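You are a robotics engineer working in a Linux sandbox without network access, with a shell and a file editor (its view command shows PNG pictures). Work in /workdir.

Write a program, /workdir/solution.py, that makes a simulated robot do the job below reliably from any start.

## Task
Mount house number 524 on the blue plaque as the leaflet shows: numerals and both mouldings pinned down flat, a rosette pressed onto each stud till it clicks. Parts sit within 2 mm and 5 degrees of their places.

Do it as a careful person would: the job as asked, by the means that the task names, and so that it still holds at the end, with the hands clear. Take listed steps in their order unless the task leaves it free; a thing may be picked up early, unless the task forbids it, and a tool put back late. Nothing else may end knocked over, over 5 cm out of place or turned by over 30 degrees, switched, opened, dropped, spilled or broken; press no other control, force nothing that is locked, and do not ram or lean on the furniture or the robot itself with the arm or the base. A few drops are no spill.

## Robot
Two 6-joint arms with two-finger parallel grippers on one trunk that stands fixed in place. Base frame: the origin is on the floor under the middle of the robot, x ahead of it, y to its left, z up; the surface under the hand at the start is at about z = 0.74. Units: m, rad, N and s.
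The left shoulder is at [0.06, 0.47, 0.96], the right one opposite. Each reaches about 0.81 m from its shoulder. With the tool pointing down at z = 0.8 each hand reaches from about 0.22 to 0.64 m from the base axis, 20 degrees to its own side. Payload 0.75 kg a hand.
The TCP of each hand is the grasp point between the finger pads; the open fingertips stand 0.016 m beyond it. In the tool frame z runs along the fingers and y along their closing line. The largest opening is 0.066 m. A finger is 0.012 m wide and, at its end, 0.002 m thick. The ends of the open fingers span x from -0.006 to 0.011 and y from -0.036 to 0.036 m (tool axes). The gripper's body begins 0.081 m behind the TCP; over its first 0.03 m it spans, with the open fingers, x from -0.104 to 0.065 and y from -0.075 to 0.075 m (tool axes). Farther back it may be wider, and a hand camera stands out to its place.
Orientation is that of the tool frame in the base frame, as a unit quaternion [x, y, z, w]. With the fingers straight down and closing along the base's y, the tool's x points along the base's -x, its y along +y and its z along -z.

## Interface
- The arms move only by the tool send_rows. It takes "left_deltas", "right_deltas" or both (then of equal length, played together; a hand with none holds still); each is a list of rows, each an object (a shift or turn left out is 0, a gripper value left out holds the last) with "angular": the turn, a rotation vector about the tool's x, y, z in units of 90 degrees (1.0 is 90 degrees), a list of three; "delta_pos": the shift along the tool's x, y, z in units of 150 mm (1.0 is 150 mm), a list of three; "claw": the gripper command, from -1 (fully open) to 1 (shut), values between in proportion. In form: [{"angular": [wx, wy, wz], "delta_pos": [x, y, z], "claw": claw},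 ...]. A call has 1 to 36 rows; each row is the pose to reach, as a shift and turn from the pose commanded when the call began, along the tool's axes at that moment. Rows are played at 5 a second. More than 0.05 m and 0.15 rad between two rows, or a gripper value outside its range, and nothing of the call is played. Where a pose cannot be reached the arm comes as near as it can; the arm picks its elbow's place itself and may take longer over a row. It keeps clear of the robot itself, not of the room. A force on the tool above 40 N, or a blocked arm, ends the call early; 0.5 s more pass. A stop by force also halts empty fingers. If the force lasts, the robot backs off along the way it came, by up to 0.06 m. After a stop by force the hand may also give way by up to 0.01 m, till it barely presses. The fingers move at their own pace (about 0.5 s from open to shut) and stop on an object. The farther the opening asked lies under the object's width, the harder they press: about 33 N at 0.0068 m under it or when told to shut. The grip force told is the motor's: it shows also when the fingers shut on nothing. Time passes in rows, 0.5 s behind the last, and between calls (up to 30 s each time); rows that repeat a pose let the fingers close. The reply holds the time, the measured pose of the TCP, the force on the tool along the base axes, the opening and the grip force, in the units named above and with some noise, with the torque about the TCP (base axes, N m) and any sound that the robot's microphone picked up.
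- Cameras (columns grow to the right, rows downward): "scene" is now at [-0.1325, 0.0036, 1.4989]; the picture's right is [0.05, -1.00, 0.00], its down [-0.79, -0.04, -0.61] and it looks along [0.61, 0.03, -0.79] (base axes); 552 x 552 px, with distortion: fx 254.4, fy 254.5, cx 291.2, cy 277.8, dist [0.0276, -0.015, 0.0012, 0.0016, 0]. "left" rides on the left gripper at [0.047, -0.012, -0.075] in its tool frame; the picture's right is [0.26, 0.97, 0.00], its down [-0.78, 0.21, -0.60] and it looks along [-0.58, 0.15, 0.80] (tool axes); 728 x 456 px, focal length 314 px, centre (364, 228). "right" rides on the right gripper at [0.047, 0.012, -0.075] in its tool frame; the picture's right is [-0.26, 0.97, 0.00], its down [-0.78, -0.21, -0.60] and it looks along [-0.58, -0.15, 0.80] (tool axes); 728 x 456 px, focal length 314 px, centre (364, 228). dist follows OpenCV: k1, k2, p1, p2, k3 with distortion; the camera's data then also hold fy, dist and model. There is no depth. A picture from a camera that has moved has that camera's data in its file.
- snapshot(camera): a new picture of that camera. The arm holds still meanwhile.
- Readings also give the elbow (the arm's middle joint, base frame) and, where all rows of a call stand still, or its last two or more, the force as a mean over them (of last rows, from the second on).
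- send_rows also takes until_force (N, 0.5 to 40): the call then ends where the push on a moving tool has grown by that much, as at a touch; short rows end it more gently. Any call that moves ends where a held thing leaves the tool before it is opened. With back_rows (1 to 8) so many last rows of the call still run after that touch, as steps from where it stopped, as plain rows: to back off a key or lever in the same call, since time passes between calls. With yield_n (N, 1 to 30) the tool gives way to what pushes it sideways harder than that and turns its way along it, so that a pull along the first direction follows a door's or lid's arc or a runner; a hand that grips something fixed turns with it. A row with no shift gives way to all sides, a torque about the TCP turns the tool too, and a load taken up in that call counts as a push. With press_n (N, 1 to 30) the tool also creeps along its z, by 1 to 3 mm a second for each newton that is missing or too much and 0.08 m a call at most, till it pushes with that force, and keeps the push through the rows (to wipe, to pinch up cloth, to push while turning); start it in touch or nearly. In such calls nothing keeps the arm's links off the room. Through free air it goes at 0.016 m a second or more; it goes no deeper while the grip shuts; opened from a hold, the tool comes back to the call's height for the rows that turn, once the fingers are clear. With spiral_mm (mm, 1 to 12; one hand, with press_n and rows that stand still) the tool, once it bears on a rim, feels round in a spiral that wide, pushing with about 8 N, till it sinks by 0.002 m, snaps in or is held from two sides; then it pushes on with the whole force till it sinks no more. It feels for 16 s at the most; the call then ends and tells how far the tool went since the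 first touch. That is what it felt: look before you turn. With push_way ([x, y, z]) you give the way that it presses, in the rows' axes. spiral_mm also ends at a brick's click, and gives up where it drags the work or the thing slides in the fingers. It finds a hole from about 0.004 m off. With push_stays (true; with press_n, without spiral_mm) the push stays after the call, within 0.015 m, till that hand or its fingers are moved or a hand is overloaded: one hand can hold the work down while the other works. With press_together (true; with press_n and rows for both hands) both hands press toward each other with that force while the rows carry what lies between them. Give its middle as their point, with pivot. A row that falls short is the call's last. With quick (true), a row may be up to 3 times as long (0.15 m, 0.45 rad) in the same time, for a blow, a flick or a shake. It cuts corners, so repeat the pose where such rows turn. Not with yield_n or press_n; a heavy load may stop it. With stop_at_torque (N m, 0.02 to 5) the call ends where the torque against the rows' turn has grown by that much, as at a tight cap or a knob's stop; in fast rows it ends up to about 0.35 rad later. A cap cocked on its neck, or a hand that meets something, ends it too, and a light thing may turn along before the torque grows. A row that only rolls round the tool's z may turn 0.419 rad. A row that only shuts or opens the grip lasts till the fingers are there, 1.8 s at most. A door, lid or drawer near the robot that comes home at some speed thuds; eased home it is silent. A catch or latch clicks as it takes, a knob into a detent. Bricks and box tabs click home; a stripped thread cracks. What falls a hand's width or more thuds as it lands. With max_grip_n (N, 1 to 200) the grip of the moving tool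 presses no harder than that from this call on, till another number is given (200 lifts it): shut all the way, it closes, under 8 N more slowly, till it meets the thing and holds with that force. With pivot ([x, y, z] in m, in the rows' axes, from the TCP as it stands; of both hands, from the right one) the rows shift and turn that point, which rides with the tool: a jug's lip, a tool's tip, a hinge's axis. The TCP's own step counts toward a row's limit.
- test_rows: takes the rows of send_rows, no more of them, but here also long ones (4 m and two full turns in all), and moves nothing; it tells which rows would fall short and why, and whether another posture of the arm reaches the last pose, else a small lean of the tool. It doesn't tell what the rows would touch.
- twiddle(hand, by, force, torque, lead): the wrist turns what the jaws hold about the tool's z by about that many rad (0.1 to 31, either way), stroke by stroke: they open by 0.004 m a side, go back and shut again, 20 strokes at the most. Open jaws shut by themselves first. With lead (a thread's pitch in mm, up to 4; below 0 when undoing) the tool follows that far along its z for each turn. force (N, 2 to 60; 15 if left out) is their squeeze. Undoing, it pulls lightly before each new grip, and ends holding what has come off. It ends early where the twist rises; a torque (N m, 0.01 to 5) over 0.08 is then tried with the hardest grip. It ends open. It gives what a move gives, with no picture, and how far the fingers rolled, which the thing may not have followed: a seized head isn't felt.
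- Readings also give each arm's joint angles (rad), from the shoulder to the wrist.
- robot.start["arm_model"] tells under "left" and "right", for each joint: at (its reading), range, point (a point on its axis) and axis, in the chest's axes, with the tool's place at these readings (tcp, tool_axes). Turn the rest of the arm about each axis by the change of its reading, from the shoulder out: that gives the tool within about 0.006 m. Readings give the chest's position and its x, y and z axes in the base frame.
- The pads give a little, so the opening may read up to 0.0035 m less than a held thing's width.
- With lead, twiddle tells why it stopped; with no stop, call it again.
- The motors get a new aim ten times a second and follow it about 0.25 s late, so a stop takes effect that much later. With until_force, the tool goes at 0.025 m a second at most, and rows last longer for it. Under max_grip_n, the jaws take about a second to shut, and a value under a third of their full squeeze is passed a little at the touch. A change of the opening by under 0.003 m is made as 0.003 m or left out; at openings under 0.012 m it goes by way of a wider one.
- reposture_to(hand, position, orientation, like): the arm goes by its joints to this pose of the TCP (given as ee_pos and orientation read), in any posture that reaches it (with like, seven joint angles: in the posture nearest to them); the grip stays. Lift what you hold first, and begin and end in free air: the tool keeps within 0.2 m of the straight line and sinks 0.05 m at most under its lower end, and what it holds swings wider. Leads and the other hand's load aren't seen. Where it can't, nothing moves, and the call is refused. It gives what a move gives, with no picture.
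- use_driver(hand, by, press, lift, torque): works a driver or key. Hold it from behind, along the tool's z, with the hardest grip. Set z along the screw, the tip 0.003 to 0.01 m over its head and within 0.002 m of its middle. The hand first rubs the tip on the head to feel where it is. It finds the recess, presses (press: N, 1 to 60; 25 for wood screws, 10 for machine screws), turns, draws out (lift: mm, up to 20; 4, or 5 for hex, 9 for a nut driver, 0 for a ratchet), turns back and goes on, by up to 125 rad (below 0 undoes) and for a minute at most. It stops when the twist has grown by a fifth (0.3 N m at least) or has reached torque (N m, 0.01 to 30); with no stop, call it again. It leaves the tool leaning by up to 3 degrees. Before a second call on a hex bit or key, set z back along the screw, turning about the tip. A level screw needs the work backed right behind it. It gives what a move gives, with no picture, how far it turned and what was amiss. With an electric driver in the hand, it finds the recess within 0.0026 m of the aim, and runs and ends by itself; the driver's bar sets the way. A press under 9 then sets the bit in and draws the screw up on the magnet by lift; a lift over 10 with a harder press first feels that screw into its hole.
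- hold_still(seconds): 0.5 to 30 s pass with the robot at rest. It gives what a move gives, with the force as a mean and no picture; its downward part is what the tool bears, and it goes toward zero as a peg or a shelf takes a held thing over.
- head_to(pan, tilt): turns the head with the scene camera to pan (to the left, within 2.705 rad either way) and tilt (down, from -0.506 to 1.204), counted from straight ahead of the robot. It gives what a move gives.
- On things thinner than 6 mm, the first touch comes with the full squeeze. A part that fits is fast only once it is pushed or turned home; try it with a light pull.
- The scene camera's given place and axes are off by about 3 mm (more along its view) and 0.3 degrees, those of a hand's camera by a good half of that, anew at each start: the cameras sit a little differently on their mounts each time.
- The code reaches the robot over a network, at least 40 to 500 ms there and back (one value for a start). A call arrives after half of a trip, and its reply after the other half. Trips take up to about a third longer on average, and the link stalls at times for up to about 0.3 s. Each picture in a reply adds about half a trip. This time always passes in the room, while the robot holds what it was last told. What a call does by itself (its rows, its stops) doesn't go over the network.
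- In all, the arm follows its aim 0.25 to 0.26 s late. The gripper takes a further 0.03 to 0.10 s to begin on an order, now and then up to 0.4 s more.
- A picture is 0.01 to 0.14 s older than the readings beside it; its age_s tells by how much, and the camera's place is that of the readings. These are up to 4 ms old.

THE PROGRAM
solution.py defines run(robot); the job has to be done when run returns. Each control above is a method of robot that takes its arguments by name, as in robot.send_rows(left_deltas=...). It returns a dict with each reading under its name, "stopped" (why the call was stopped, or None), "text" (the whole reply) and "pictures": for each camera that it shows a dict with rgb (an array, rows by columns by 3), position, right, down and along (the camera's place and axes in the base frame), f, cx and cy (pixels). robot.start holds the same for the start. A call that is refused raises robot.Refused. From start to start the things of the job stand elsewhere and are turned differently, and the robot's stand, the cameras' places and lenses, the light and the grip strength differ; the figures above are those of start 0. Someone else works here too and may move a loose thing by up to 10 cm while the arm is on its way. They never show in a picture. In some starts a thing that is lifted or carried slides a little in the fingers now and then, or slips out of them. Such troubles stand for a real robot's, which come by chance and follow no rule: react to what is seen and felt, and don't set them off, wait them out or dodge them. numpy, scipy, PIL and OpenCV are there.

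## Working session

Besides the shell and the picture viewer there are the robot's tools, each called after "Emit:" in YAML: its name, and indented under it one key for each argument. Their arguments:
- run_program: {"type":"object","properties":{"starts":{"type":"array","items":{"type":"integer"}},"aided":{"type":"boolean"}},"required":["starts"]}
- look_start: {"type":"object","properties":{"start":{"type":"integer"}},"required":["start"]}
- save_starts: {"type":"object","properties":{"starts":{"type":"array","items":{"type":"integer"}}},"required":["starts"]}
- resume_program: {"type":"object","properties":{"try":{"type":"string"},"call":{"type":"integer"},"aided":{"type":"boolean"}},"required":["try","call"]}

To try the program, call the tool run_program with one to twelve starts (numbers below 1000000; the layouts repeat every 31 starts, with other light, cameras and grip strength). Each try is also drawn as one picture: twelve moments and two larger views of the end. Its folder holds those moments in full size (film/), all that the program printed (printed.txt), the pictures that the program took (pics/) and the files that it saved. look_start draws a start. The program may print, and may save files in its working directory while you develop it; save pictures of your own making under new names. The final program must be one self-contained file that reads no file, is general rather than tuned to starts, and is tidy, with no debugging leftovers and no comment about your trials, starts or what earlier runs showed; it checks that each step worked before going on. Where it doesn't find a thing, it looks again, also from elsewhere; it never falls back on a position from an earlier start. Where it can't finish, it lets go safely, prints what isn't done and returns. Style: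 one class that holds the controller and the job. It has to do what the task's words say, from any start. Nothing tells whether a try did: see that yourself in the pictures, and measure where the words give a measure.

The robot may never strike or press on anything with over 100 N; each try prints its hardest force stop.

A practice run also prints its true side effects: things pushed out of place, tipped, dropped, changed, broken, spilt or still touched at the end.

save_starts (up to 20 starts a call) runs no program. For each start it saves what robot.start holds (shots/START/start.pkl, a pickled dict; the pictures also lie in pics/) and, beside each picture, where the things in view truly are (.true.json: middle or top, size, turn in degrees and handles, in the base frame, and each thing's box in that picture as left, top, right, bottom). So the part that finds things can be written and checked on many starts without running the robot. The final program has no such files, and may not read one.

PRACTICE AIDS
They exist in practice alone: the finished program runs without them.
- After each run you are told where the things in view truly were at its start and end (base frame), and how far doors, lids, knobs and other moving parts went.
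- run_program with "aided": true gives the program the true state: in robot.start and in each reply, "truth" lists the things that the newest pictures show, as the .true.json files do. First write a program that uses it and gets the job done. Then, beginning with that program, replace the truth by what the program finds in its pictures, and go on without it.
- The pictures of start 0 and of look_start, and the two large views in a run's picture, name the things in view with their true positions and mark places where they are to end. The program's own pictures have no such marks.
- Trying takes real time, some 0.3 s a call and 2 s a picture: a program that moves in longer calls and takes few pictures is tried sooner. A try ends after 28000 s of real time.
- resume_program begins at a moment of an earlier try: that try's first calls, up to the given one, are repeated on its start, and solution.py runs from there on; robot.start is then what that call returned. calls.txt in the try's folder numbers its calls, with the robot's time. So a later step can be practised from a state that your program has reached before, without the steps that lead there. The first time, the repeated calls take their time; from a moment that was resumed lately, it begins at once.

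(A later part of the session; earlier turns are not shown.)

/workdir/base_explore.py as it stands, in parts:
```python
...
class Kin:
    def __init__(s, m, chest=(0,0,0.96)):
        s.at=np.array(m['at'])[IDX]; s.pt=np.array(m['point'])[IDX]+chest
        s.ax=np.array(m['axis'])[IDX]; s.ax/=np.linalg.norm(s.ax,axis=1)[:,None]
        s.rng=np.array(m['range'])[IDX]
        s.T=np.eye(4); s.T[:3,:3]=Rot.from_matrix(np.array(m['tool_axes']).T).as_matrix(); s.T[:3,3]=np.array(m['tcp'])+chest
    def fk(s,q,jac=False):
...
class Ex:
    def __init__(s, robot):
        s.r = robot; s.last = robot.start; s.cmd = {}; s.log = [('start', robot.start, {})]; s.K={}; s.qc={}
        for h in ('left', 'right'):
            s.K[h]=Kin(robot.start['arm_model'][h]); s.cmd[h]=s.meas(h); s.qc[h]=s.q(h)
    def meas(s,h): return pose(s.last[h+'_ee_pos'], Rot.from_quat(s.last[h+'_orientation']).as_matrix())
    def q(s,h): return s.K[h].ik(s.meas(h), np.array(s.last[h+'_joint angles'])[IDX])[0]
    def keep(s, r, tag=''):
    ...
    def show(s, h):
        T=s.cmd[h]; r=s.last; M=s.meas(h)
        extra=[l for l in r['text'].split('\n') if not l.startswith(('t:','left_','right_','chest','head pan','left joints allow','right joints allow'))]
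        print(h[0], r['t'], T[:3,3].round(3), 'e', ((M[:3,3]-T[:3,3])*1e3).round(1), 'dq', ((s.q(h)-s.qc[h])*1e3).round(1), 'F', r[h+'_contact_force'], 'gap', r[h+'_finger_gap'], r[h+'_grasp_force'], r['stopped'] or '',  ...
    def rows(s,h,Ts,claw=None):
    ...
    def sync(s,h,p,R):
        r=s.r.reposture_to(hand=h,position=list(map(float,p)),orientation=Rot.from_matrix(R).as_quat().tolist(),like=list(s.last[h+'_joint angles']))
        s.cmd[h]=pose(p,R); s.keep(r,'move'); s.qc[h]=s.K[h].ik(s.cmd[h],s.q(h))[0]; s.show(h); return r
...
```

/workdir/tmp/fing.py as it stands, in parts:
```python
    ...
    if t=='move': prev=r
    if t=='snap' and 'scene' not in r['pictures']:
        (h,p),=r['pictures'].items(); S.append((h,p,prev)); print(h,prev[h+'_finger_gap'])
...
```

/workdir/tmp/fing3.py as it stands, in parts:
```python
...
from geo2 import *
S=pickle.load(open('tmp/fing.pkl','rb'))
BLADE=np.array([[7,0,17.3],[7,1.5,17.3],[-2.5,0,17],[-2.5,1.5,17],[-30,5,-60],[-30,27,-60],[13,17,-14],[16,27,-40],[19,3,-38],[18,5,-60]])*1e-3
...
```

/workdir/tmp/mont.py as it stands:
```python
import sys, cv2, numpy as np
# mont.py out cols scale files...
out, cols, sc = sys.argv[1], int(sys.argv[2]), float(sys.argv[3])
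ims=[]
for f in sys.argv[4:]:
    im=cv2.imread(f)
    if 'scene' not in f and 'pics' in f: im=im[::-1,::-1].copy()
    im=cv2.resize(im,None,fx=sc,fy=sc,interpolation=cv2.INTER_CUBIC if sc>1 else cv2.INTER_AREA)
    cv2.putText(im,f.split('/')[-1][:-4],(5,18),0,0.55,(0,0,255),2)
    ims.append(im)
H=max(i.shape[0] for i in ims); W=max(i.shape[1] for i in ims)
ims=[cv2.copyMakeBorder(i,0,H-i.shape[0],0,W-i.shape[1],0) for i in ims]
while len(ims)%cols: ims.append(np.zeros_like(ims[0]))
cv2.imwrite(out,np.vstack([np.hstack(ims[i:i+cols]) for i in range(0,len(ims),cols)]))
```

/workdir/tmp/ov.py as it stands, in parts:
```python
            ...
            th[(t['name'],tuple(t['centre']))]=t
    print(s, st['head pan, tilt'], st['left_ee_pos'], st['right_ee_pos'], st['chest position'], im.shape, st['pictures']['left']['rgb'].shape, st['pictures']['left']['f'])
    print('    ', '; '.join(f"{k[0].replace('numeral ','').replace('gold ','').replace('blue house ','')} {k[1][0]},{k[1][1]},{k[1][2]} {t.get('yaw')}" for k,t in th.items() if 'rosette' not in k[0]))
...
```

View /workdir/tmp/m.png

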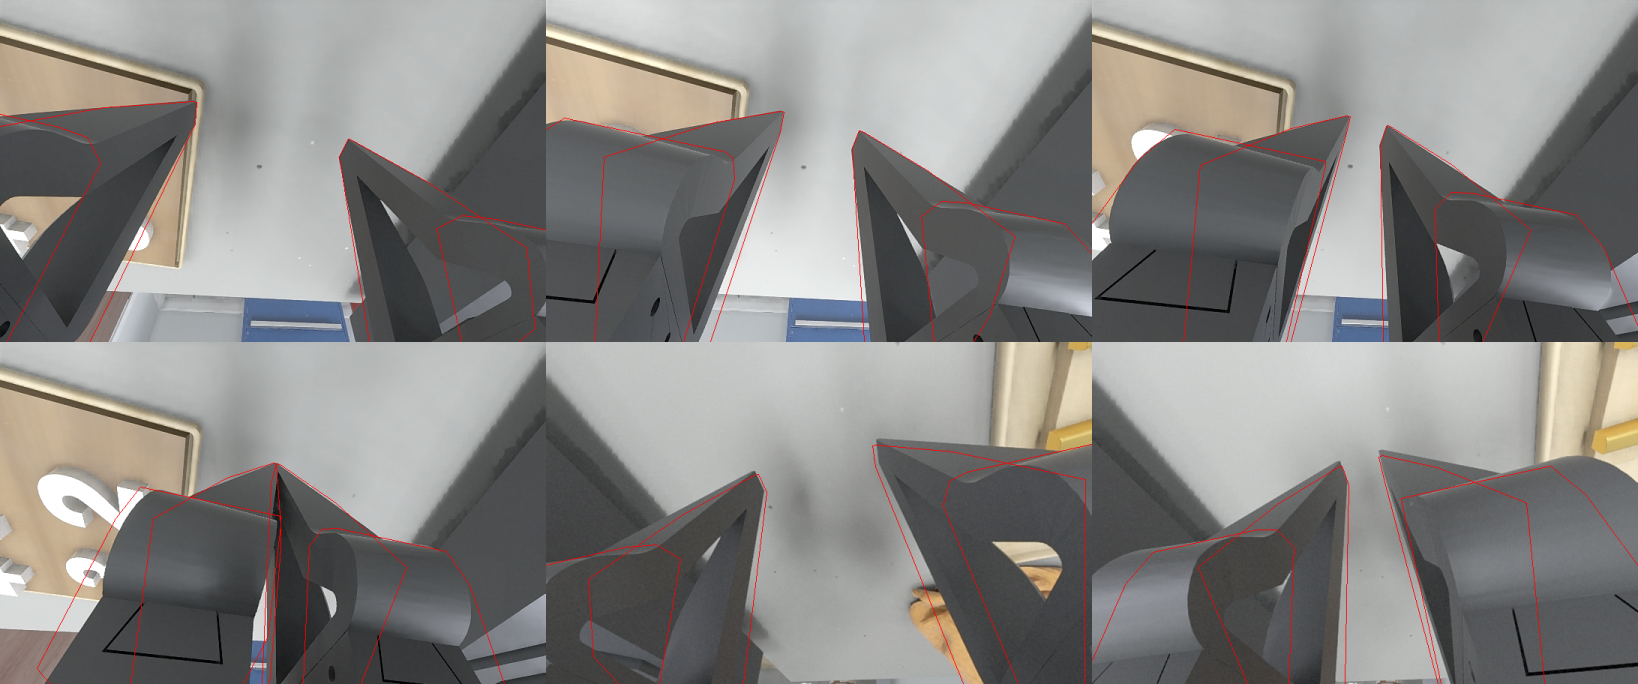

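```bash
cd /workdir
cat > core.py <<'E'
"""Mounts house number 524 on the blue plaque: numerals, mouldings, rosettes."""
from types import SimpleNamespace

import cv2
import numpy as np
from scipy import fft, ndimage
from scipy.spatial.transform import Rotation

MM = 1e-3
DEG = np.pi / 180
HANDS = ("left", "right")
JOINTS = [0, 1, 3, 4, 5, 6]
TABLE = 0.74
FULL_OPEN = 0.066
TIP = np.array([2.3, 0, 16.5]) * MM

BOARD_THICK = 18 * MM
BOARD = np.array([(s * (190 - 26 * (i % 2)), s * (-65 + 130 * i / 6)) for s in (1, -1) for i in range(7)]) * MM
RINGS = np.array([(-100, 51, 0), (100, 51, 0), (-100, -51, 0), (100, -51, 0), (-66.3, 29.7, 0), (-66.3, -26.1, 0),
                  (3.7, 29.6, 0), (3.7, -26.1, 0), (70.5, 29.7, 0), (75.7, -26.1, 0)]) * MM
HANGER = np.array([(-12, 65), (12, 65), (12, 80), (7, 88), (-7, 88), (-12, 80)]) * MM

BLADE = np.array([(7, 0, 17.3), (7, 1.5, 17.3), (-2.5, 0, 17), (-2.5, 1.5, 17), (-30, 7, -60), (-30, 27, -60),
                  (13, 17, -14), (16, 27, -40), (19, 5, -38), (18, 7, -60)]) * MM
KNUCKLE = np.array([(x, y, z) for x, z in ((14, -37), (21, -39), (25.5, -44), (25, -51), (19, -58), (15, -66), (0, -66))
                    for y in (6, 27)]) * MM


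def pose(position=(0, 0, 0), turn=(0, 0, 0)):
    """Rigid pose from a position and a rotation vector or matrix."""
    out = np.eye(4)
    turn = np.array(turn, float)
    out[:3, :3] = turn if turn.ndim == 2 else cv2.Rodrigues(turn)[0]
    out[:3, 3] = position
    return out


def inverse(frame):
    return pose(-frame[:3, :3].T @ frame[:3, 3], frame[:3, :3].T)


def twist(frame):
    """Position and rotation vector of a pose, as six numbers."""
    return np.r_[frame[:3, 3], Rotation.from_matrix(frame[:3, :3]).as_rotvec()]


def nudged(frame, step):
    return frame @ pose(step[:3], step[3:])


def raised(frame, height):
    return pose((0, 0, height)) @ frame


def flat(x, y, z, yaw):
    return pose((x, y, z), (0, 0, yaw))


def heading(frame):
    return np.arctan2(frame[1, 0], frame[0, 0])


def carry(frame, points):
    return points @ frame[:3, :3].T + frame[:3, 3]


def unit(vectors):
    return vectors / np.maximum(np.linalg.norm(vectors, axis=-1, keepdims=True), 1e-12)


def at_height(points, z):
    return np.c_[points, np.full(len(points), z)]


def wrap(angle):
    return (angle + np.pi) % (2 * np.pi) - np.pi


def whiteness(rgb):
    return np.log(rgb.min(-1) + 12)


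def goldness(rgb):
    return np.log((rgb[..., 0] + 12) / (rgb[..., 2] + 12))


def blueness(rgb):
    return -goldness(rgb)


def darkness(rgb):
    return -np.log(rgb.max(-1) + 12)


FINGERS_DOWN = pose(turn=np.diag([-1.0, 1, -1]))


class Mounter:
    # ---------------------------------------------------------------- kinematics
    def __init__(self, robot):
        self.robot = robot
        self.now = robot.start
        self.arms = {hand: self.describe_arm(hand) for hand in HANDS}
        self.plaque = None
        self.state = np.zeros(23)
        self.spread = np.diag(np.r_[[0.05] * 6, [0.03] * 4, [0.05] * 6, [0.03] * 4, 1, 1, 1] ** 2)

    def describe_arm(self, hand):
        model, chest = self.now["arm_model"][hand], np.array(self.now["chest position"])
        arm = SimpleNamespace(
            hand=hand, at=np.array(model["at"])[JOINTS], limits=np.array(model["range"])[JOINTS],
            points=np.array(model["point"])[JOINTS] + chest, axes=unit(np.array(model["axis"])[JOINTS]),
            home=pose(model["tcp"] + chest, Rotation.from_matrix(np.array(model["tool_axes"]).T).as_matrix()),
            slot=slice(0, 10) if hand == "left" else slice(10, 20))
        arm.shoulder = arm.points[1]
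        arm.told_mount = inverse(arm.home) @ self.told_camera(self.now["pictures"][hand])
        arm.mount = arm.told_mount
        arm.command = arm.at.copy()
        return arm

    @staticmethod
    def forward(arm, q):
        """Tool pose and Jacobian for joint angles."""
        frame, axes, points = np.eye(4), np.empty((6, 3)), np.empty((6, 3))
        for i in range(6):
            axes[i], points[i] = frame[:3, :3] @ arm.axes[i], carry(frame, arm.points[i])
            joint = pose(turn=arm.axes[i] * (q[i] - arm.at[i]))
            joint[:3, 3] = arm.points[i] - joint[:3, :3] @ arm.points[i]
            frame = frame @ joint
        frame = frame @ arm.home
        return frame, np.vstack([np.cross(axes, frame[:3, 3] - points).T, axes.T])

    @staticmethod
    def pose_error(goal, frame):
        return np.r_[goal[:3, 3] - frame[:3, 3], twist(goal @ inverse(frame))[3:]]

    def solve(self, arm, goal, q):
        """Joint angles near q that put the tool at the goal, or None."""
        q = np.array(q, float)
        for _ in range(40):
            frame, jacobian = self.forward(arm, q)
            error = self.pose_error(goal, frame)
            if np.abs(error).max() < 1e-6:
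                return q
            step = np.linalg.solve(jacobian.T @ jacobian + 1e-6 * np.eye(6), jacobian.T @ error)
            q += step * min(1, 0.4 / np.abs(step).max())
        return None

    def bend(self, arm, q, state=None):
        """How far the true joint angles lie from the ones that are read: offsets and sag under gravity."""
        terms = (self.state if state is None else state)[arm.slot]
        frame, jacobian = self.forward(arm, q)
        lever = jacobian[2] - 0.12 * np.cross(jacobian[3:].T, frame[:3, 2])[:, 2]
        return terms[:6] + np.r_[0, terms[6:], 0] * lever

    def true_tool(self, arm, q=None, state=None):
        q = self.joints(arm) if q is None else q
        return self.forward(arm, q + self.bend(arm, q, state))[0]

    def joints(self, arm):
        """The joint readings, sharpened by the finer reading of the tool's place."""
        q = np.array(self.now[arm.hand + "_joint angles"])[JOINTS]
        read = pose(self.now[arm.hand + "_ee_pos"], Rotation.from_quat(self.now[arm.hand + "_orientation"]).as_matrix())
        frame, jacobian = self.forward(arm, q)
        weighted = jacobian.T / np.r_[[1e-4] * 3, [8e-4] * 3] ** 2
        return q + np.linalg.solve(weighted @ jacobian + np.eye(6) / 6e-4 ** 2, weighted @ self.pose_error(read, frame))

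    def posture(self, arm, goal, near=None):
        """Joint readings at which the tool is truly at the goal, or None if that is out of easy reach."""
        wrist = carry(goal, np.array([0, 0, -0.2])) - arm.shoulder
        if not 0.2 < np.linalg.norm(wrist) < 0.597:
            return None
        side = np.sign(arm.axes[0, 2])
        azimuth = np.arctan2(wrist[1], wrist[0])
        seed = np.array([side * azimuth, 0.5, 1.3, 0, 1.34, side * wrap(azimuth - heading(goal @ FINGERS_DOWN))])
        q = self.solve(arm, goal, seed if near is None else near)
        if q is None:
            return None
        q -= self.bend(arm, q - self.bend(arm, q))
        if near is None:
            q[5] = wrap(q[5])
        inside = np.all(q > arm.limits[:, 0] + 0.05) and np.all(q < arm.limits[:, 1] - 0.05)
        return q if inside and q[2] > 0.3 else None

    # ---------------------------------------------------------------- pictures
    @staticmethod
    def told_camera(picture):
        axes = np.array([picture["right"], picture["down"], picture["along"]]).T
        return pose(picture["position"], Rotation.from_matrix(axes).as_matrix())

    def make_view(self, camera, picture):
        """An undistorted picture with its camera's pose and a mask of what the fingers leave free."""
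        rgb, f, centre = picture["rgb"], picture["f"], np.array([picture["cx"], picture["cy"]])
        if picture.get("dist") is not None:
            lens = np.array([[f, 0, centre[0]], [0, picture.get("fy", f), centre[1]], [0, 0, 1]])
            ideal = np.array([[f, 0, centre[0]], [0, f, centre[1]], [0, 0, 1]])
            rgb = cv2.undistort(rgb, lens, np.array(picture["dist"], float), None, ideal)
        view = SimpleNamespace(rgb=rgb.astype(np.float32), f=f, centre=centre, camera=self.told_camera(picture),
                               free=np.zeros(rgb.shape[:2], np.uint8), arm=self.arms.get(camera))
        view.free[3:-3, 3:-3] = 1
        if view.arm:
            arm = view.arm
            view.q = self.solve(arm, view.camera @ inverse(arm.told_mount), self.joints(arm))
            view.camera = self.true_tool(arm, view.q) @ arm.mount
            view.gap = self.gap(arm)
            for side in (1, -1):
                for piece in (BLADE, KNUCKLE):
                    corners = self.project(view, inverse(arm.mount), (piece + [0, view.gap / 2, 0]) * [1, side, 1])
                    hull = cv2.convexHull(corners.round().astype(np.int32))
                    cv2.fillConvexPoly(view.free, hull, 0)
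                    cv2.polylines(view.free, [hull], True, 0, 7)
        return view

    def gap(self, arm):
        return self.now[arm.hand + "_finger_gap"]

    def look(self, camera):
        return self.make_view(camera, self.robot.snapshot(camera=camera)["pictures"][camera])

    @staticmethod
    def project(view, seen, points):
        local = carry(seen, points)
        return local[..., :2] / np.maximum(local[..., 2:], 1e-3) * view.f + view.centre

    @staticmethod
    def sample(image, pixels):
        pixels = np.clip(pixels, -9, 9999).astype(np.float32)
        return cv2.remap(image, pixels[..., 0], pixels[..., 1], cv2.INTER_LINEAR)

    def top_view(self, view, seen, half, step):
        """The picture resampled on the plane z = 0 of a frame, its mask, and the place of each sample."""
        xs, ys = (np.arange(-n, n + 1) * step for n in np.round(np.array(half) / step))
        places = np.stack(np.broadcast_arrays(xs[None], ys[:, None], 0.0), -1)
        pixels = self.project(view, seen, places)
        return self.sample(view.rgb, pixels), self.sample(view.free, pixels) > 0, places

    # ---------------------------------------------------------------- fitting shapes to pictures
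    def silhouette(self, view, seen, shape):
        """Points on the edges by which a shape shows against its background, with their outward normals in the picture."""
        if shape.solid is not None:
            pixels = self.project(view, seen, shape.solid)
            order = cv2.convexHull(pixels.astype(np.float32), returnPoints=False)[:, 0]
            start, end = shape.solid[order], shape.solid[np.roll(order, -1)]
            outward = 1
        else:
            start = at_height(shape.outline, 0)
            end = np.roll(start, -1, 0)
            outward = -1
        counts = np.ceil(np.linalg.norm(end - start, axis=1) / shape.spacing).astype(int)
        edge = np.repeat(np.arange(len(start)), counts)
        share = np.concatenate([(np.arange(n) + 0.5) / n for n in counts])
        points, along = start[edge] + (end - start)[edge] * share[:, None], unit(end - start)[edge]
        if shape.solid is None:
            eye = inverse(seen)[:3, 3]
            facing = ((eye - points)[:, :2] * along[:, [1, 0]] * [1, -1]).sum(1) > 0
            foot = points - [0, 0, shape.thick]
            clear = np.ones(len(points), bool)
            polygon = (shape.outline / MM).astype(np.float32)
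            for rise in (0.3, 0.65, 1.0):
                ray = (foot + (eye - foot) * rise * shape.thick / (eye[2] + shape.thick)) / MM
                clear &= [cv2.pointPolygonTest(polygon, (x, y), False) < 0 for x, y, _ in ray]
            points = np.where(facing[:, None], foot, points)
            keep = clear | ~facing
            points, along = points[keep], along[keep]
        pixels = self.project(view, seen, points)
        tangent = unit(self.project(view, seen, points + 1e-4 * along) - pixels)
        return points, pixels, outward * tangent[:, [1, 0]] * [1, -1]

    def find_edges(self, view, pixels, normals, reach, cue):
        """For each edge point: how far along its normal the picture's edge lies, and how plain it is."""
        steps = np.arange(-reach - 3, reach + 3.1, 0.5)
        line = pixels[:, None] + steps[:, None] * normals[:, None]
        across = (normals[:, [1, 0]] * [1, -1])[:, None]
        profile = sum(self.sample(view.rgb, line + k * across) for k in (-1, 0, 1)) / 3
        slope = np.linalg.norm(ndimage.gaussian_filter1d(profile, 1.6, axis=1, order=1), axis=2)
        level = cue(ndimage.gaussian_filter1d(profile, 1.2, axis=1))
        free = self.sample(view.free, line) > 0
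        drop = (level[:, 2:-10] - level[:, 10:-2]) * free[:, 2:-10] * free[:, 10:-2]
        before, peak, after = slope[:, 5:-7], slope[:, 6:-6], slope[:, 7:-5]
        score = np.clip(drop, 0, 0.8) * (peak >= before) * (peak > after) * np.sqrt(peak)
        best = np.arange(len(pixels)), (score * np.exp(-(steps[6:-6] / reach) ** 2)).argmax(1)
        curve = np.minimum(before[best] + after[best] - 2 * peak[best], -1e-6)
        offset = steps[6:-6][best[1]] + np.clip(0.25 * (before[best] - after[best]) / curve, -0.5, 0.5)
        return offset, np.clip((drop[best] - 0.08) / 0.25, 0, 1) * (score[best] > 0)

    @staticmethod
    def pixel_slopes(view, seen, points):
        """How the pixels of points move with a small shift and turn of their frame."""
        local = carry(seen, points)
        lens = np.zeros((len(points), 2, 3))
        lens[:, 0, 0] = lens[:, 1, 1] = 1
        lens[:, :, 2] = -local[:, :2] / local[:, 2:]
        shift = (lens * (view.f / local[:, 2, None, None])) @ seen[:3, :3]
        return np.concatenate([shift, np.cross(points[:, None], shift)], axis=2)

    def fit(self, view, guess, shape, spread, reaches=(8, 5, 3, 2, 2), marks=None):
        """Refines a shape's pose in the camera's frame on its edges, and on marks (points, pixels) if given."""
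        seen, stiffness = guess, np.linalg.inv(spread if np.ndim(spread) == 2 else np.diag(np.square(spread)))
        result = SimpleNamespace(seen=guess, info=np.zeros((6, 6)), support=0.0, count=0)
        for reach in reaches:
            points, pixels, normals = self.silhouette(view, seen, shape)
            visible = np.all([self.sample(view.free, (pixels + k * normals)[None])[0] > 0 for k in (-2, 2)], axis=0)
            if not visible.any():
                return result
            points, pixels, normals = points[visible], pixels[visible], normals[visible]
            offset, plain = self.find_edges(view, pixels, normals, reach, shape.cue)
            found = pixels + offset[:, None] * normals
            for _ in range(4):
                miss = ((found - self.project(view, seen, points)) * normals).sum(1)
                slopes = (self.pixel_slopes(view, seen, points) * normals[:, :, None]).sum(1)
                weight = plain / (1 + (miss / (0.3 * reach)) ** 2) ** 2 / shape.blur ** 2
                if marks is not None and len(marks[0]):
                    off = marks[1] - self.project(view, seen, marks[0])
                    trust = 1 / (1 + (off ** 2).sum(1) / (0.5 * reach) ** 2) ** 2 / 0.25 ** 2
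                    slopes = np.vstack([slopes, self.pixel_slopes(view, seen, marks[0]).reshape(-1, 6)])
                    miss, weight = np.r_[miss, off.ravel()], np.r_[weight, np.repeat(trust, 2)]
                info = (slopes.T * weight) @ slopes
                pull = (slopes.T * weight) @ miss - stiffness @ twist(inverse(guess) @ seen)
                seen = nudged(seen, np.linalg.solve(info + stiffness, pull))
            agree = (np.abs(miss[:len(points)]) < 1.0) & (plain > 0.2)
            result = SimpleNamespace(seen=seen, info=info, support=agree.mean(), count=int(agree.sum()))
        return result

    def search(self, view, middle, half, shape, step, yaws, count=1):
        """The best matches of a shape's outline lying flat around a place: (score, pose), best first."""
        frame = pose(middle)
        rgb, free, places = self.top_view(view, inverse(view.camera) @ frame, half, step)
        level = shape.cue(rgb) * free
        radius = int(np.linalg.norm(shape.outline, axis=1).max() / step + shape.border / step + 2)
        size = [fft.next_fast_len(n + 2 * radius, True) for n in free.shape]
        spectra = [fft.rfft2(layer.astype(np.float32), size) for layer in (free, level, level ** 2)]
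        best, best_yaw = np.full(free.shape, -1.0), np.zeros(free.shape)
        for yaw in yaws:
            corners = carry(flat(0, 0, 0, yaw), at_height(shape.outline, 0))[:, :2]
            body = np.zeros((2 * radius + 1,) * 2, np.uint8)
            cv2.fillPoly(body, [np.round((radius - corners / step) * 16).astype(np.int32)], 1, shift=4)
            window = cv2.distanceTransform(1 - body, cv2.DIST_L2, 3) <= shape.border / step
            kernels = [fft.rfft2(layer.astype(np.float32), size) for layer in (window, body)]
            area, total, squares, inner, product = (
                fft.irfft2(spectra[i] * kernels[k], size)[radius:radius + free.shape[0], radius:radius + free.shape[1]]
                for i, k in ((0, 0), (1, 0), (2, 0), (0, 1), (1, 1)))
            area = np.maximum(area, 1)
            scatter = np.maximum(squares - total ** 2 / area, 0) + 0.05 ** 2 * area
            score = (product - total * inner / area) / np.sqrt(scatter * np.maximum(inner - inner ** 2 / area, 1))
            score *= np.clip(1.6 * area / window.sum(), 0, 1)
            best_yaw[score > best] = yaw
            best = np.maximum(best, score)
        peaks = np.argwhere(best == ndimage.maximum_filter(best, 2 * int(0.012 / step) + 1))
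        peaks = sorted(map(tuple, peaks), key=lambda peak: -best[peak])[:count]
        return [(best[peak], frame @ flat(*places[peak], best_yaw[peak])) for peak in peaks]

    def find_rings(self, view, seen):
        """Places, on the plaque's face, of all that looks like a brass ring."""
        step = 0.4 * MM
        rgb, free, places = self.top_view(view, seen, (0.15, 0.1), step)
        radius = np.hypot(*np.mgrid[-16:17, -16:17]) * step
        ring = cv2.GaussianBlur(((radius < 4.7 * MM) - 1.1 * (radius < 2.5 * MM)).astype(np.float32), (0, 0), 1.3)
        score = np.pad(cv2.matchTemplate(rgb[..., 0], ring, cv2.TM_CCOEFF_NORMED), 16)
        peaks = (score == ndimage.maximum_filter(score, 15)) & (score > 0.7) & ndimage.minimum_filter(free, 21)
        found = []
        for row, col in np.argwhere(peaks):
            lines = score[row, col - 1:col + 2], score[row - 1:row + 2, col]
            shift = [(a - c) / min(2 * (a + c - 2 * b), -1e-9) for a, b, c in lines]
            found.append(places[row, col] + np.r_[shift, 0] * step)
        return np.array(found).reshape(-1, 3)
E
cat > shapes0.py <<'E'
import numpy as np
def P(pts,cx,cy,s=0.2*68/66.6): 
    a=(np.array(pts,float)-[cx,cy])*[s,-s]
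    area=np.sum(a[:,0]*np.roll(a[:,1],-1)-a[:,1]*np.roll(a[:,0],-1))
    return (a if area>0 else a[::-1])*1e-3
G={'five':P([(503,57),(692,57),(692,138),(563,138),(560,184),(572,173),(590,166),(615,164),(645,168),(675,185),(697,213),(708,245),(710,275),(705,310),(690,345),(665,372),(632,386),(597,389),(560,385),(525,370),(497,343),(483,310),(479,276),(549,276),(551,295),(560,312),(575,321),(592,323),(610,319),(624,307),(631,288),(632,268),(628,248),(616,233),(598,227),(578,229),(563,238),(556,248),(492,238)],594.5,223),
'two':P([(484,836),(484,805),(488,780),(500,755),(520,728),(550,698),(585,665),(612,640),(628,620),(632,600),(626,582),(613,573),(598,571),(580,575),(567,587),(561,605),(561,625),(488,625),(487,600),(493,565),(510,535),(538,513),(570,504),(602,502),(635,505),(668,518),(693,542),(708,572),(714,603),(711,635),(699,665),(678,692),(650,715),(620,737),(598,754),(716,754),(716,836)],600,669),
'four':P([(554,957),(628,957),(624,985),(612,1020),(592,1060),(567,1102),(536,1152),(606,1152),(606,1085),(625,1050),(638,1018),(645,989),(679,989),(678,1152),(713,1152),(713,1224),(677,1224),(677,1291),(605,1291),(605,1224),(483,1224),(483,1150),(505,1105),(525,1058),(542,1005)],598,1124)}
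E
cat > tmp/t1.py <<'E'
import sys; sys.path.insert(0,'.')
from core import *
import pickle, json, time
np.set_printoptions(suppress=True,linewidth=200)
def shape(outline=None,thick=0,solid=None,cue=None,spacing=1.5*MM,blur=1.0,border=5*MM): return SimpleNamespace(outline=outline,thick=thick,solid=solid,cue=cue,spacing=spacing,blur=blur,border=border)
def load(s):
    st=pickle.load(open(f'shots/{s}/start.pkl','rb')); return Mounter(SimpleNamespace(start=st))
def draw(m,view,seen,sh,im=None,col=(255,0,0),k=1):
    if im is None: im=cv2.resize(view.rgb.astype('u1'),None,fx=k,fy=k,interpolation=cv2.INTER_CUBIC)
    P,u,n=m.silhouette(view,seen,sh)
    for a,b in zip(u,n):
        if np.abs(a).max()<2000:
            a=(a+.5)*k-.5; cv2.line(im,tuple((a*16).astype(int)),tuple(((a+b*3)*16).astype(int)),col,1,shift=4)
    return im
if __name__=='__main__':
    # refine the finger's three tip edges over all start pictures
    from scipy.optimize import least_squares
    obs=[]
    views=[]
    for s in range(40):
        m=load(s)
        for h in HANDS:
            v=m.make_view(h,m.now['pictures'][h]); v.free[3:-3,3:-3]=1; views.append((m,v,inverse(v.arm.mount)))
    ims=[]
    for m,v,T in views[:6]:
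        im=None
        for sg in (1,-1): im=draw(m,v,T,shape(solid=(BLADE+[0,v.gap/2,0])*[1,sg,1]),im)
        ims.append(im[90:330,130:600])
    cv2.imwrite('tmp/m.png',np.vstack([np.hstack(ims[:3]),np.hstack(ims[3:])])[:,:,::-1])
    print(np.array([twist(inverse(views[i%2][2])) if 0 else np.r_[twist(inverse(T))[:3]*1e3, twist(inverse(T))[3:]/DEG] for i,(m,v,T) in enumerate(views)]).reshape(40,2,6).std(0).round(2))
    print(np.array([np.r_[twist(inverse(T))[:3]*1e3, twist(inverse(T))[3:]/DEG] for i,(m,v,T) in enumerate(views)]).reshape(40,2,6).mean(0).round(2))
E
python3 tmp/t1.py
```

```text
[[0.51 0.63 0.2  0.04 0.06 0.06]
 [0.44 0.39 0.2  0.05 0.06 0.05]]
[[ 47.17 -12.45 -74.91 -31.17 -23.99  72.44]
 [ 47.19  12.53 -75.77 -25.69 -33.36 100.81]]
```

View /workdir/tmp/m.png

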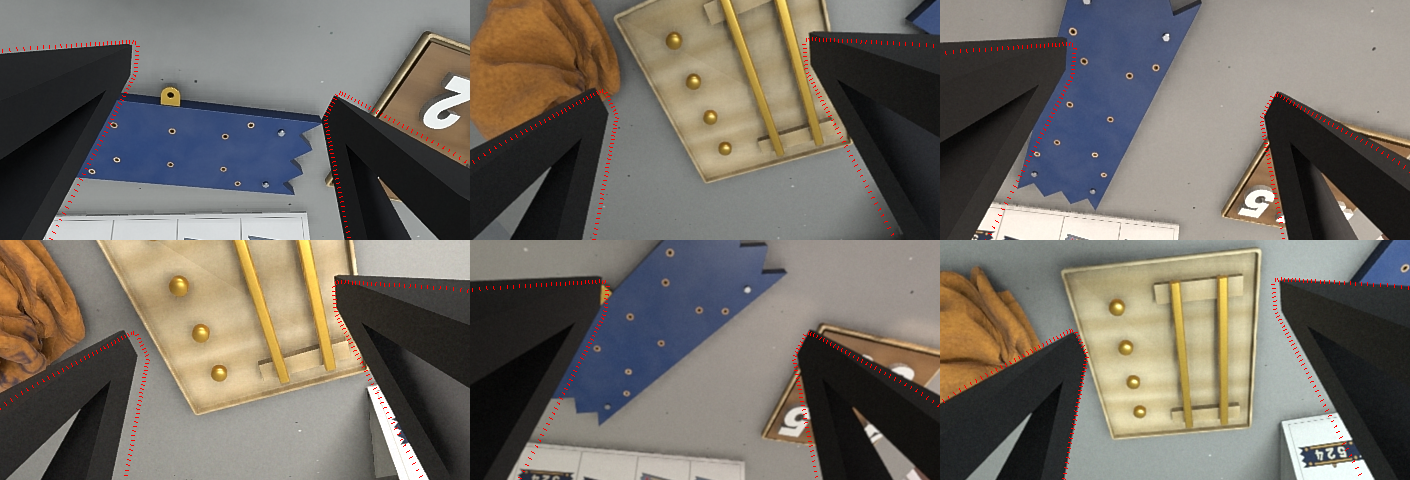

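```bash
cd /workdir; python3 - <<'E'
s=open('core.py').read()
s=s.replace('''        arm.told_mount = inverse(arm.home) @ self.told_camera(self.now["pictures"][hand])
''','''        arm.told_mount = inverse(self.read_tool(arm)) @ self.told_camera(self.now["pictures"][hand])
''')
s=s.replace('''        read = pose(self.now[arm.hand + "_ee_pos"], Rotation.from_quat(self.now[arm.hand + "_orientation"]).as_matrix())
        frame, jacobian = self.forward(arm, q)
''','''        frame, jacobian = self.forward(arm, q)
''')
s=s.replace("weighted @ self.pose_error(read, frame))","weighted @ self.pose_error(self.read_tool(arm), frame))")
s=s.replace('''    def joints(self, arm):''','''    def read_tool(self, arm):
        return pose(self.now[arm.hand + "_ee_pos"], Rotation.from_quat(self.now[arm.hand + "_orientation"]).as_matrix())

    def joints(self, arm):''')
open('core.py','w').write(s)
E
cat > tmp/t2.py <<'E'
import sys; sys.path.insert(0,'tmp')
from t1 import *
from scipy.optimize import least_squares
views=[]
for s in range(40):
    m=load(s)
    for h in HANDS:
        v=m.make_view(h,m.now['pictures'][h]); v.free[3:-3,3:-3]=1; views.append([m,v,inverse(v.arm.mount),len(views)])
m=load(0)
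for h,p,r in pickle.load(open('tmp/fing.pkl','rb')):
    if 0.01<r[h+'_finger_gap']<0.06:
        m.now=r; v=m.make_view(h,p); v.free[3:-3,3:-3]=1; views.append([m,v,inverse(v.arm.mount),HANDS.index(h)])
# segments: A (outer near edge), T (tip inner edge), C (far inner edge)
def segs(g):
    A0=[g[0],g[1],.016]; A1=[g[2],g[3],-.008]; T0=[g[4],g[5],g[6]]; T1=[g[7],g[5],g[8]]; C0=[g[9],g[10],.012]; C1=[g[11],g[12],-.025]
    return np.array([[A1,A0],[T0,T1],[C0,C1]])
g=np.array([7.2,2,12,14,6,0,17.2,-1.5,17,-4.3,.4,-17.5,3.6])*1e-3
t=np.linspace(0.05,.95,10)[:,None]
def pts(g,gap):
    S=segs(g); P=np.concatenate([a+(b-a)*t for a,b in S]); D=np.repeat(unit(S[:,1]-S[:,0]),10,0)
    return np.r_[(P+[0,gap/2,0]),(P+[0,gap/2,0])*[1,-1,1]], np.r_[D,D*[1,-1,1]], np.r_[np.ones(30),-np.ones(30)]
X=np.zeros((80,6)); sig=np.r_[[.0015]*3,[.002]*3]
def seen(T,x): return pose(x[:3],x[3:])@T
for reach in (16,10,5,3,2):
    E=[]
    for m,v,T,i in views:
        P,D,sg=pts(g,v.gap); S=seen(T,X[i]); u=m.project(v,S,P); tg=unit(m.project(v,S,P+1e-4*D)-u); n=tg[:,[1,0]]*[1,-1]*sg[:,None]*-1
        o,w=m.find_edges(v,u,n,reach,darkness); E.append((u+o[:,None]*n,n,w))
    def r1(k,g,x):
        m,v,T,i=views[k]; f,n,w=E[k]; return ((m.project(v,seen(T,x),pts(g,v.gap)[0])-f)*n).sum(1)*w
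    from scipy.sparse import lil_matrix
    def res(z):
        x=z[13:].reshape(80,6); return np.concatenate([r1(k,z[:13],x[views[k][3]]) for k in range(len(views))]+[(x/sig).ravel()*0.5,(z[:13]-g0)/.01])
    g0=g.copy()
    sp=lil_matrix((len(views)*60+480+13,493)); sp[:len(views)*60,:13]=1
    for k,vv in enumerate(views): sp[k*60:k*60+60,13+6*vv[3]:19+6*vv[3]]=1
    for j in range(480): sp[len(views)*60+j,13+j]=1
    for j in range(13): sp[len(views)*60+480+j,j]=1
    s=least_squares(res,np.r_[g,X.ravel()],jac_sparsity=sp,loss='cauchy',f_scale=reach*.3,x_scale=1e-3,max_nfev=15); g=s.x[:13]; X=s.x[13:].reshape(80,6)
    print(reach,np.median(np.abs(s.fun[:5000])).round(3),np.mean([e[2].mean() for e in E]).round(2),(g*1e3).round(2))
print((X[0::2].mean(0)*1e3).round(2),(X[1::2].mean(0)*1e3).round(2),(X.std(0)*1e3).round(2),(np.abs(X).max(0)*1e3).round(2))
print((segs(g)*1e3).round(2).tolist())
R=s.fun[:80*60].reshape(40,2,60); print(np.median(R,0).round(1))
E
python3 tmp/t2.py
```

```text
16 1.14 1.0 [  8.24   2.44  12.93  14.32   5.98   0.46  18.13  -1.51  17.91  -4.46   1.18 -17.18   4.76]
10 0.788 1.0 [  8.31   2.51  12.76  14.3    6.     0.5   17.78  -1.5   17.73  -4.53   1.21 -17.4    4.67]
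5 0.577 0.98 [  8.24   2.79  12.71  14.34   6.     0.51  17.6   -1.49  17.65  -4.44   1.13 -17.31   4.65]
3 0.415 0.94 [  8.29   2.7   12.7   14.28   6.01   0.49  17.51  -1.49  17.64  -4.09   0.99 -17.34   4.6 ]
2 0.298 0.89 [  8.25   2.83  12.72  14.36   6.     0.49  17.47  -1.49  17.61  -4.07   0.98 -17.32   4.6 ]
[-0.17 -0.06  0.12  0.01 -0.02  0.01] [-0.04 -0.03 -0.18  0.   -0.01 -0.  ] [1.   1.04 0.82 0.09 0.11 0.03] [3.09 2.58 2.12 0.24 0.34 0.06]
[[[12.72, 14.36, -8.0], [8.25, 2.83, 16.0]], [[6.0, 0.49, 17.47], [-1.49, 0.49, 17.61]], [[-4.07, 0.98, 12.0], [-17.32, 4.6, -25.0]]]
[[-0.   0.1  0.1  0.1  0.1  0.1  0.2  0.3  0.3  0.4  0.   0.   0.   0.   0.   0.   0.   0.   0.   0.  -0.1 -0.1 -0.  -0.1 -0.1  0.   0.   0.   0.   0.   0.   0.  -0.   0.  -0.1 -0.1 -0.1 -0.2 -0.2
  -0.2  0.  -0.   0.  -0.   0.   0.  -0.   0.  -0.  -0.1  0.   0.   0.   0.   0.   0.   0.  -0.   0.   0. ]
 [ 0.2  0.1  0.2  0.   0.   0.1  0.1  0.   0.   0.   0.1  0.   0.   0.   0.1  0.1  0.   0.   0.   0.   0.   0.   0.   0.   0.   0.   0.   0.   0.   0.  -0.  -0.  -0.  -0.1 -0.  -0.   0.   0.   0.1
   0.1  0.   0.   0.   0.   0.   0.   0.   0.   0.1  0.1  0.   0.   0.   0.   0.1  0.1  0.   0.   0.   0. ]]
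```

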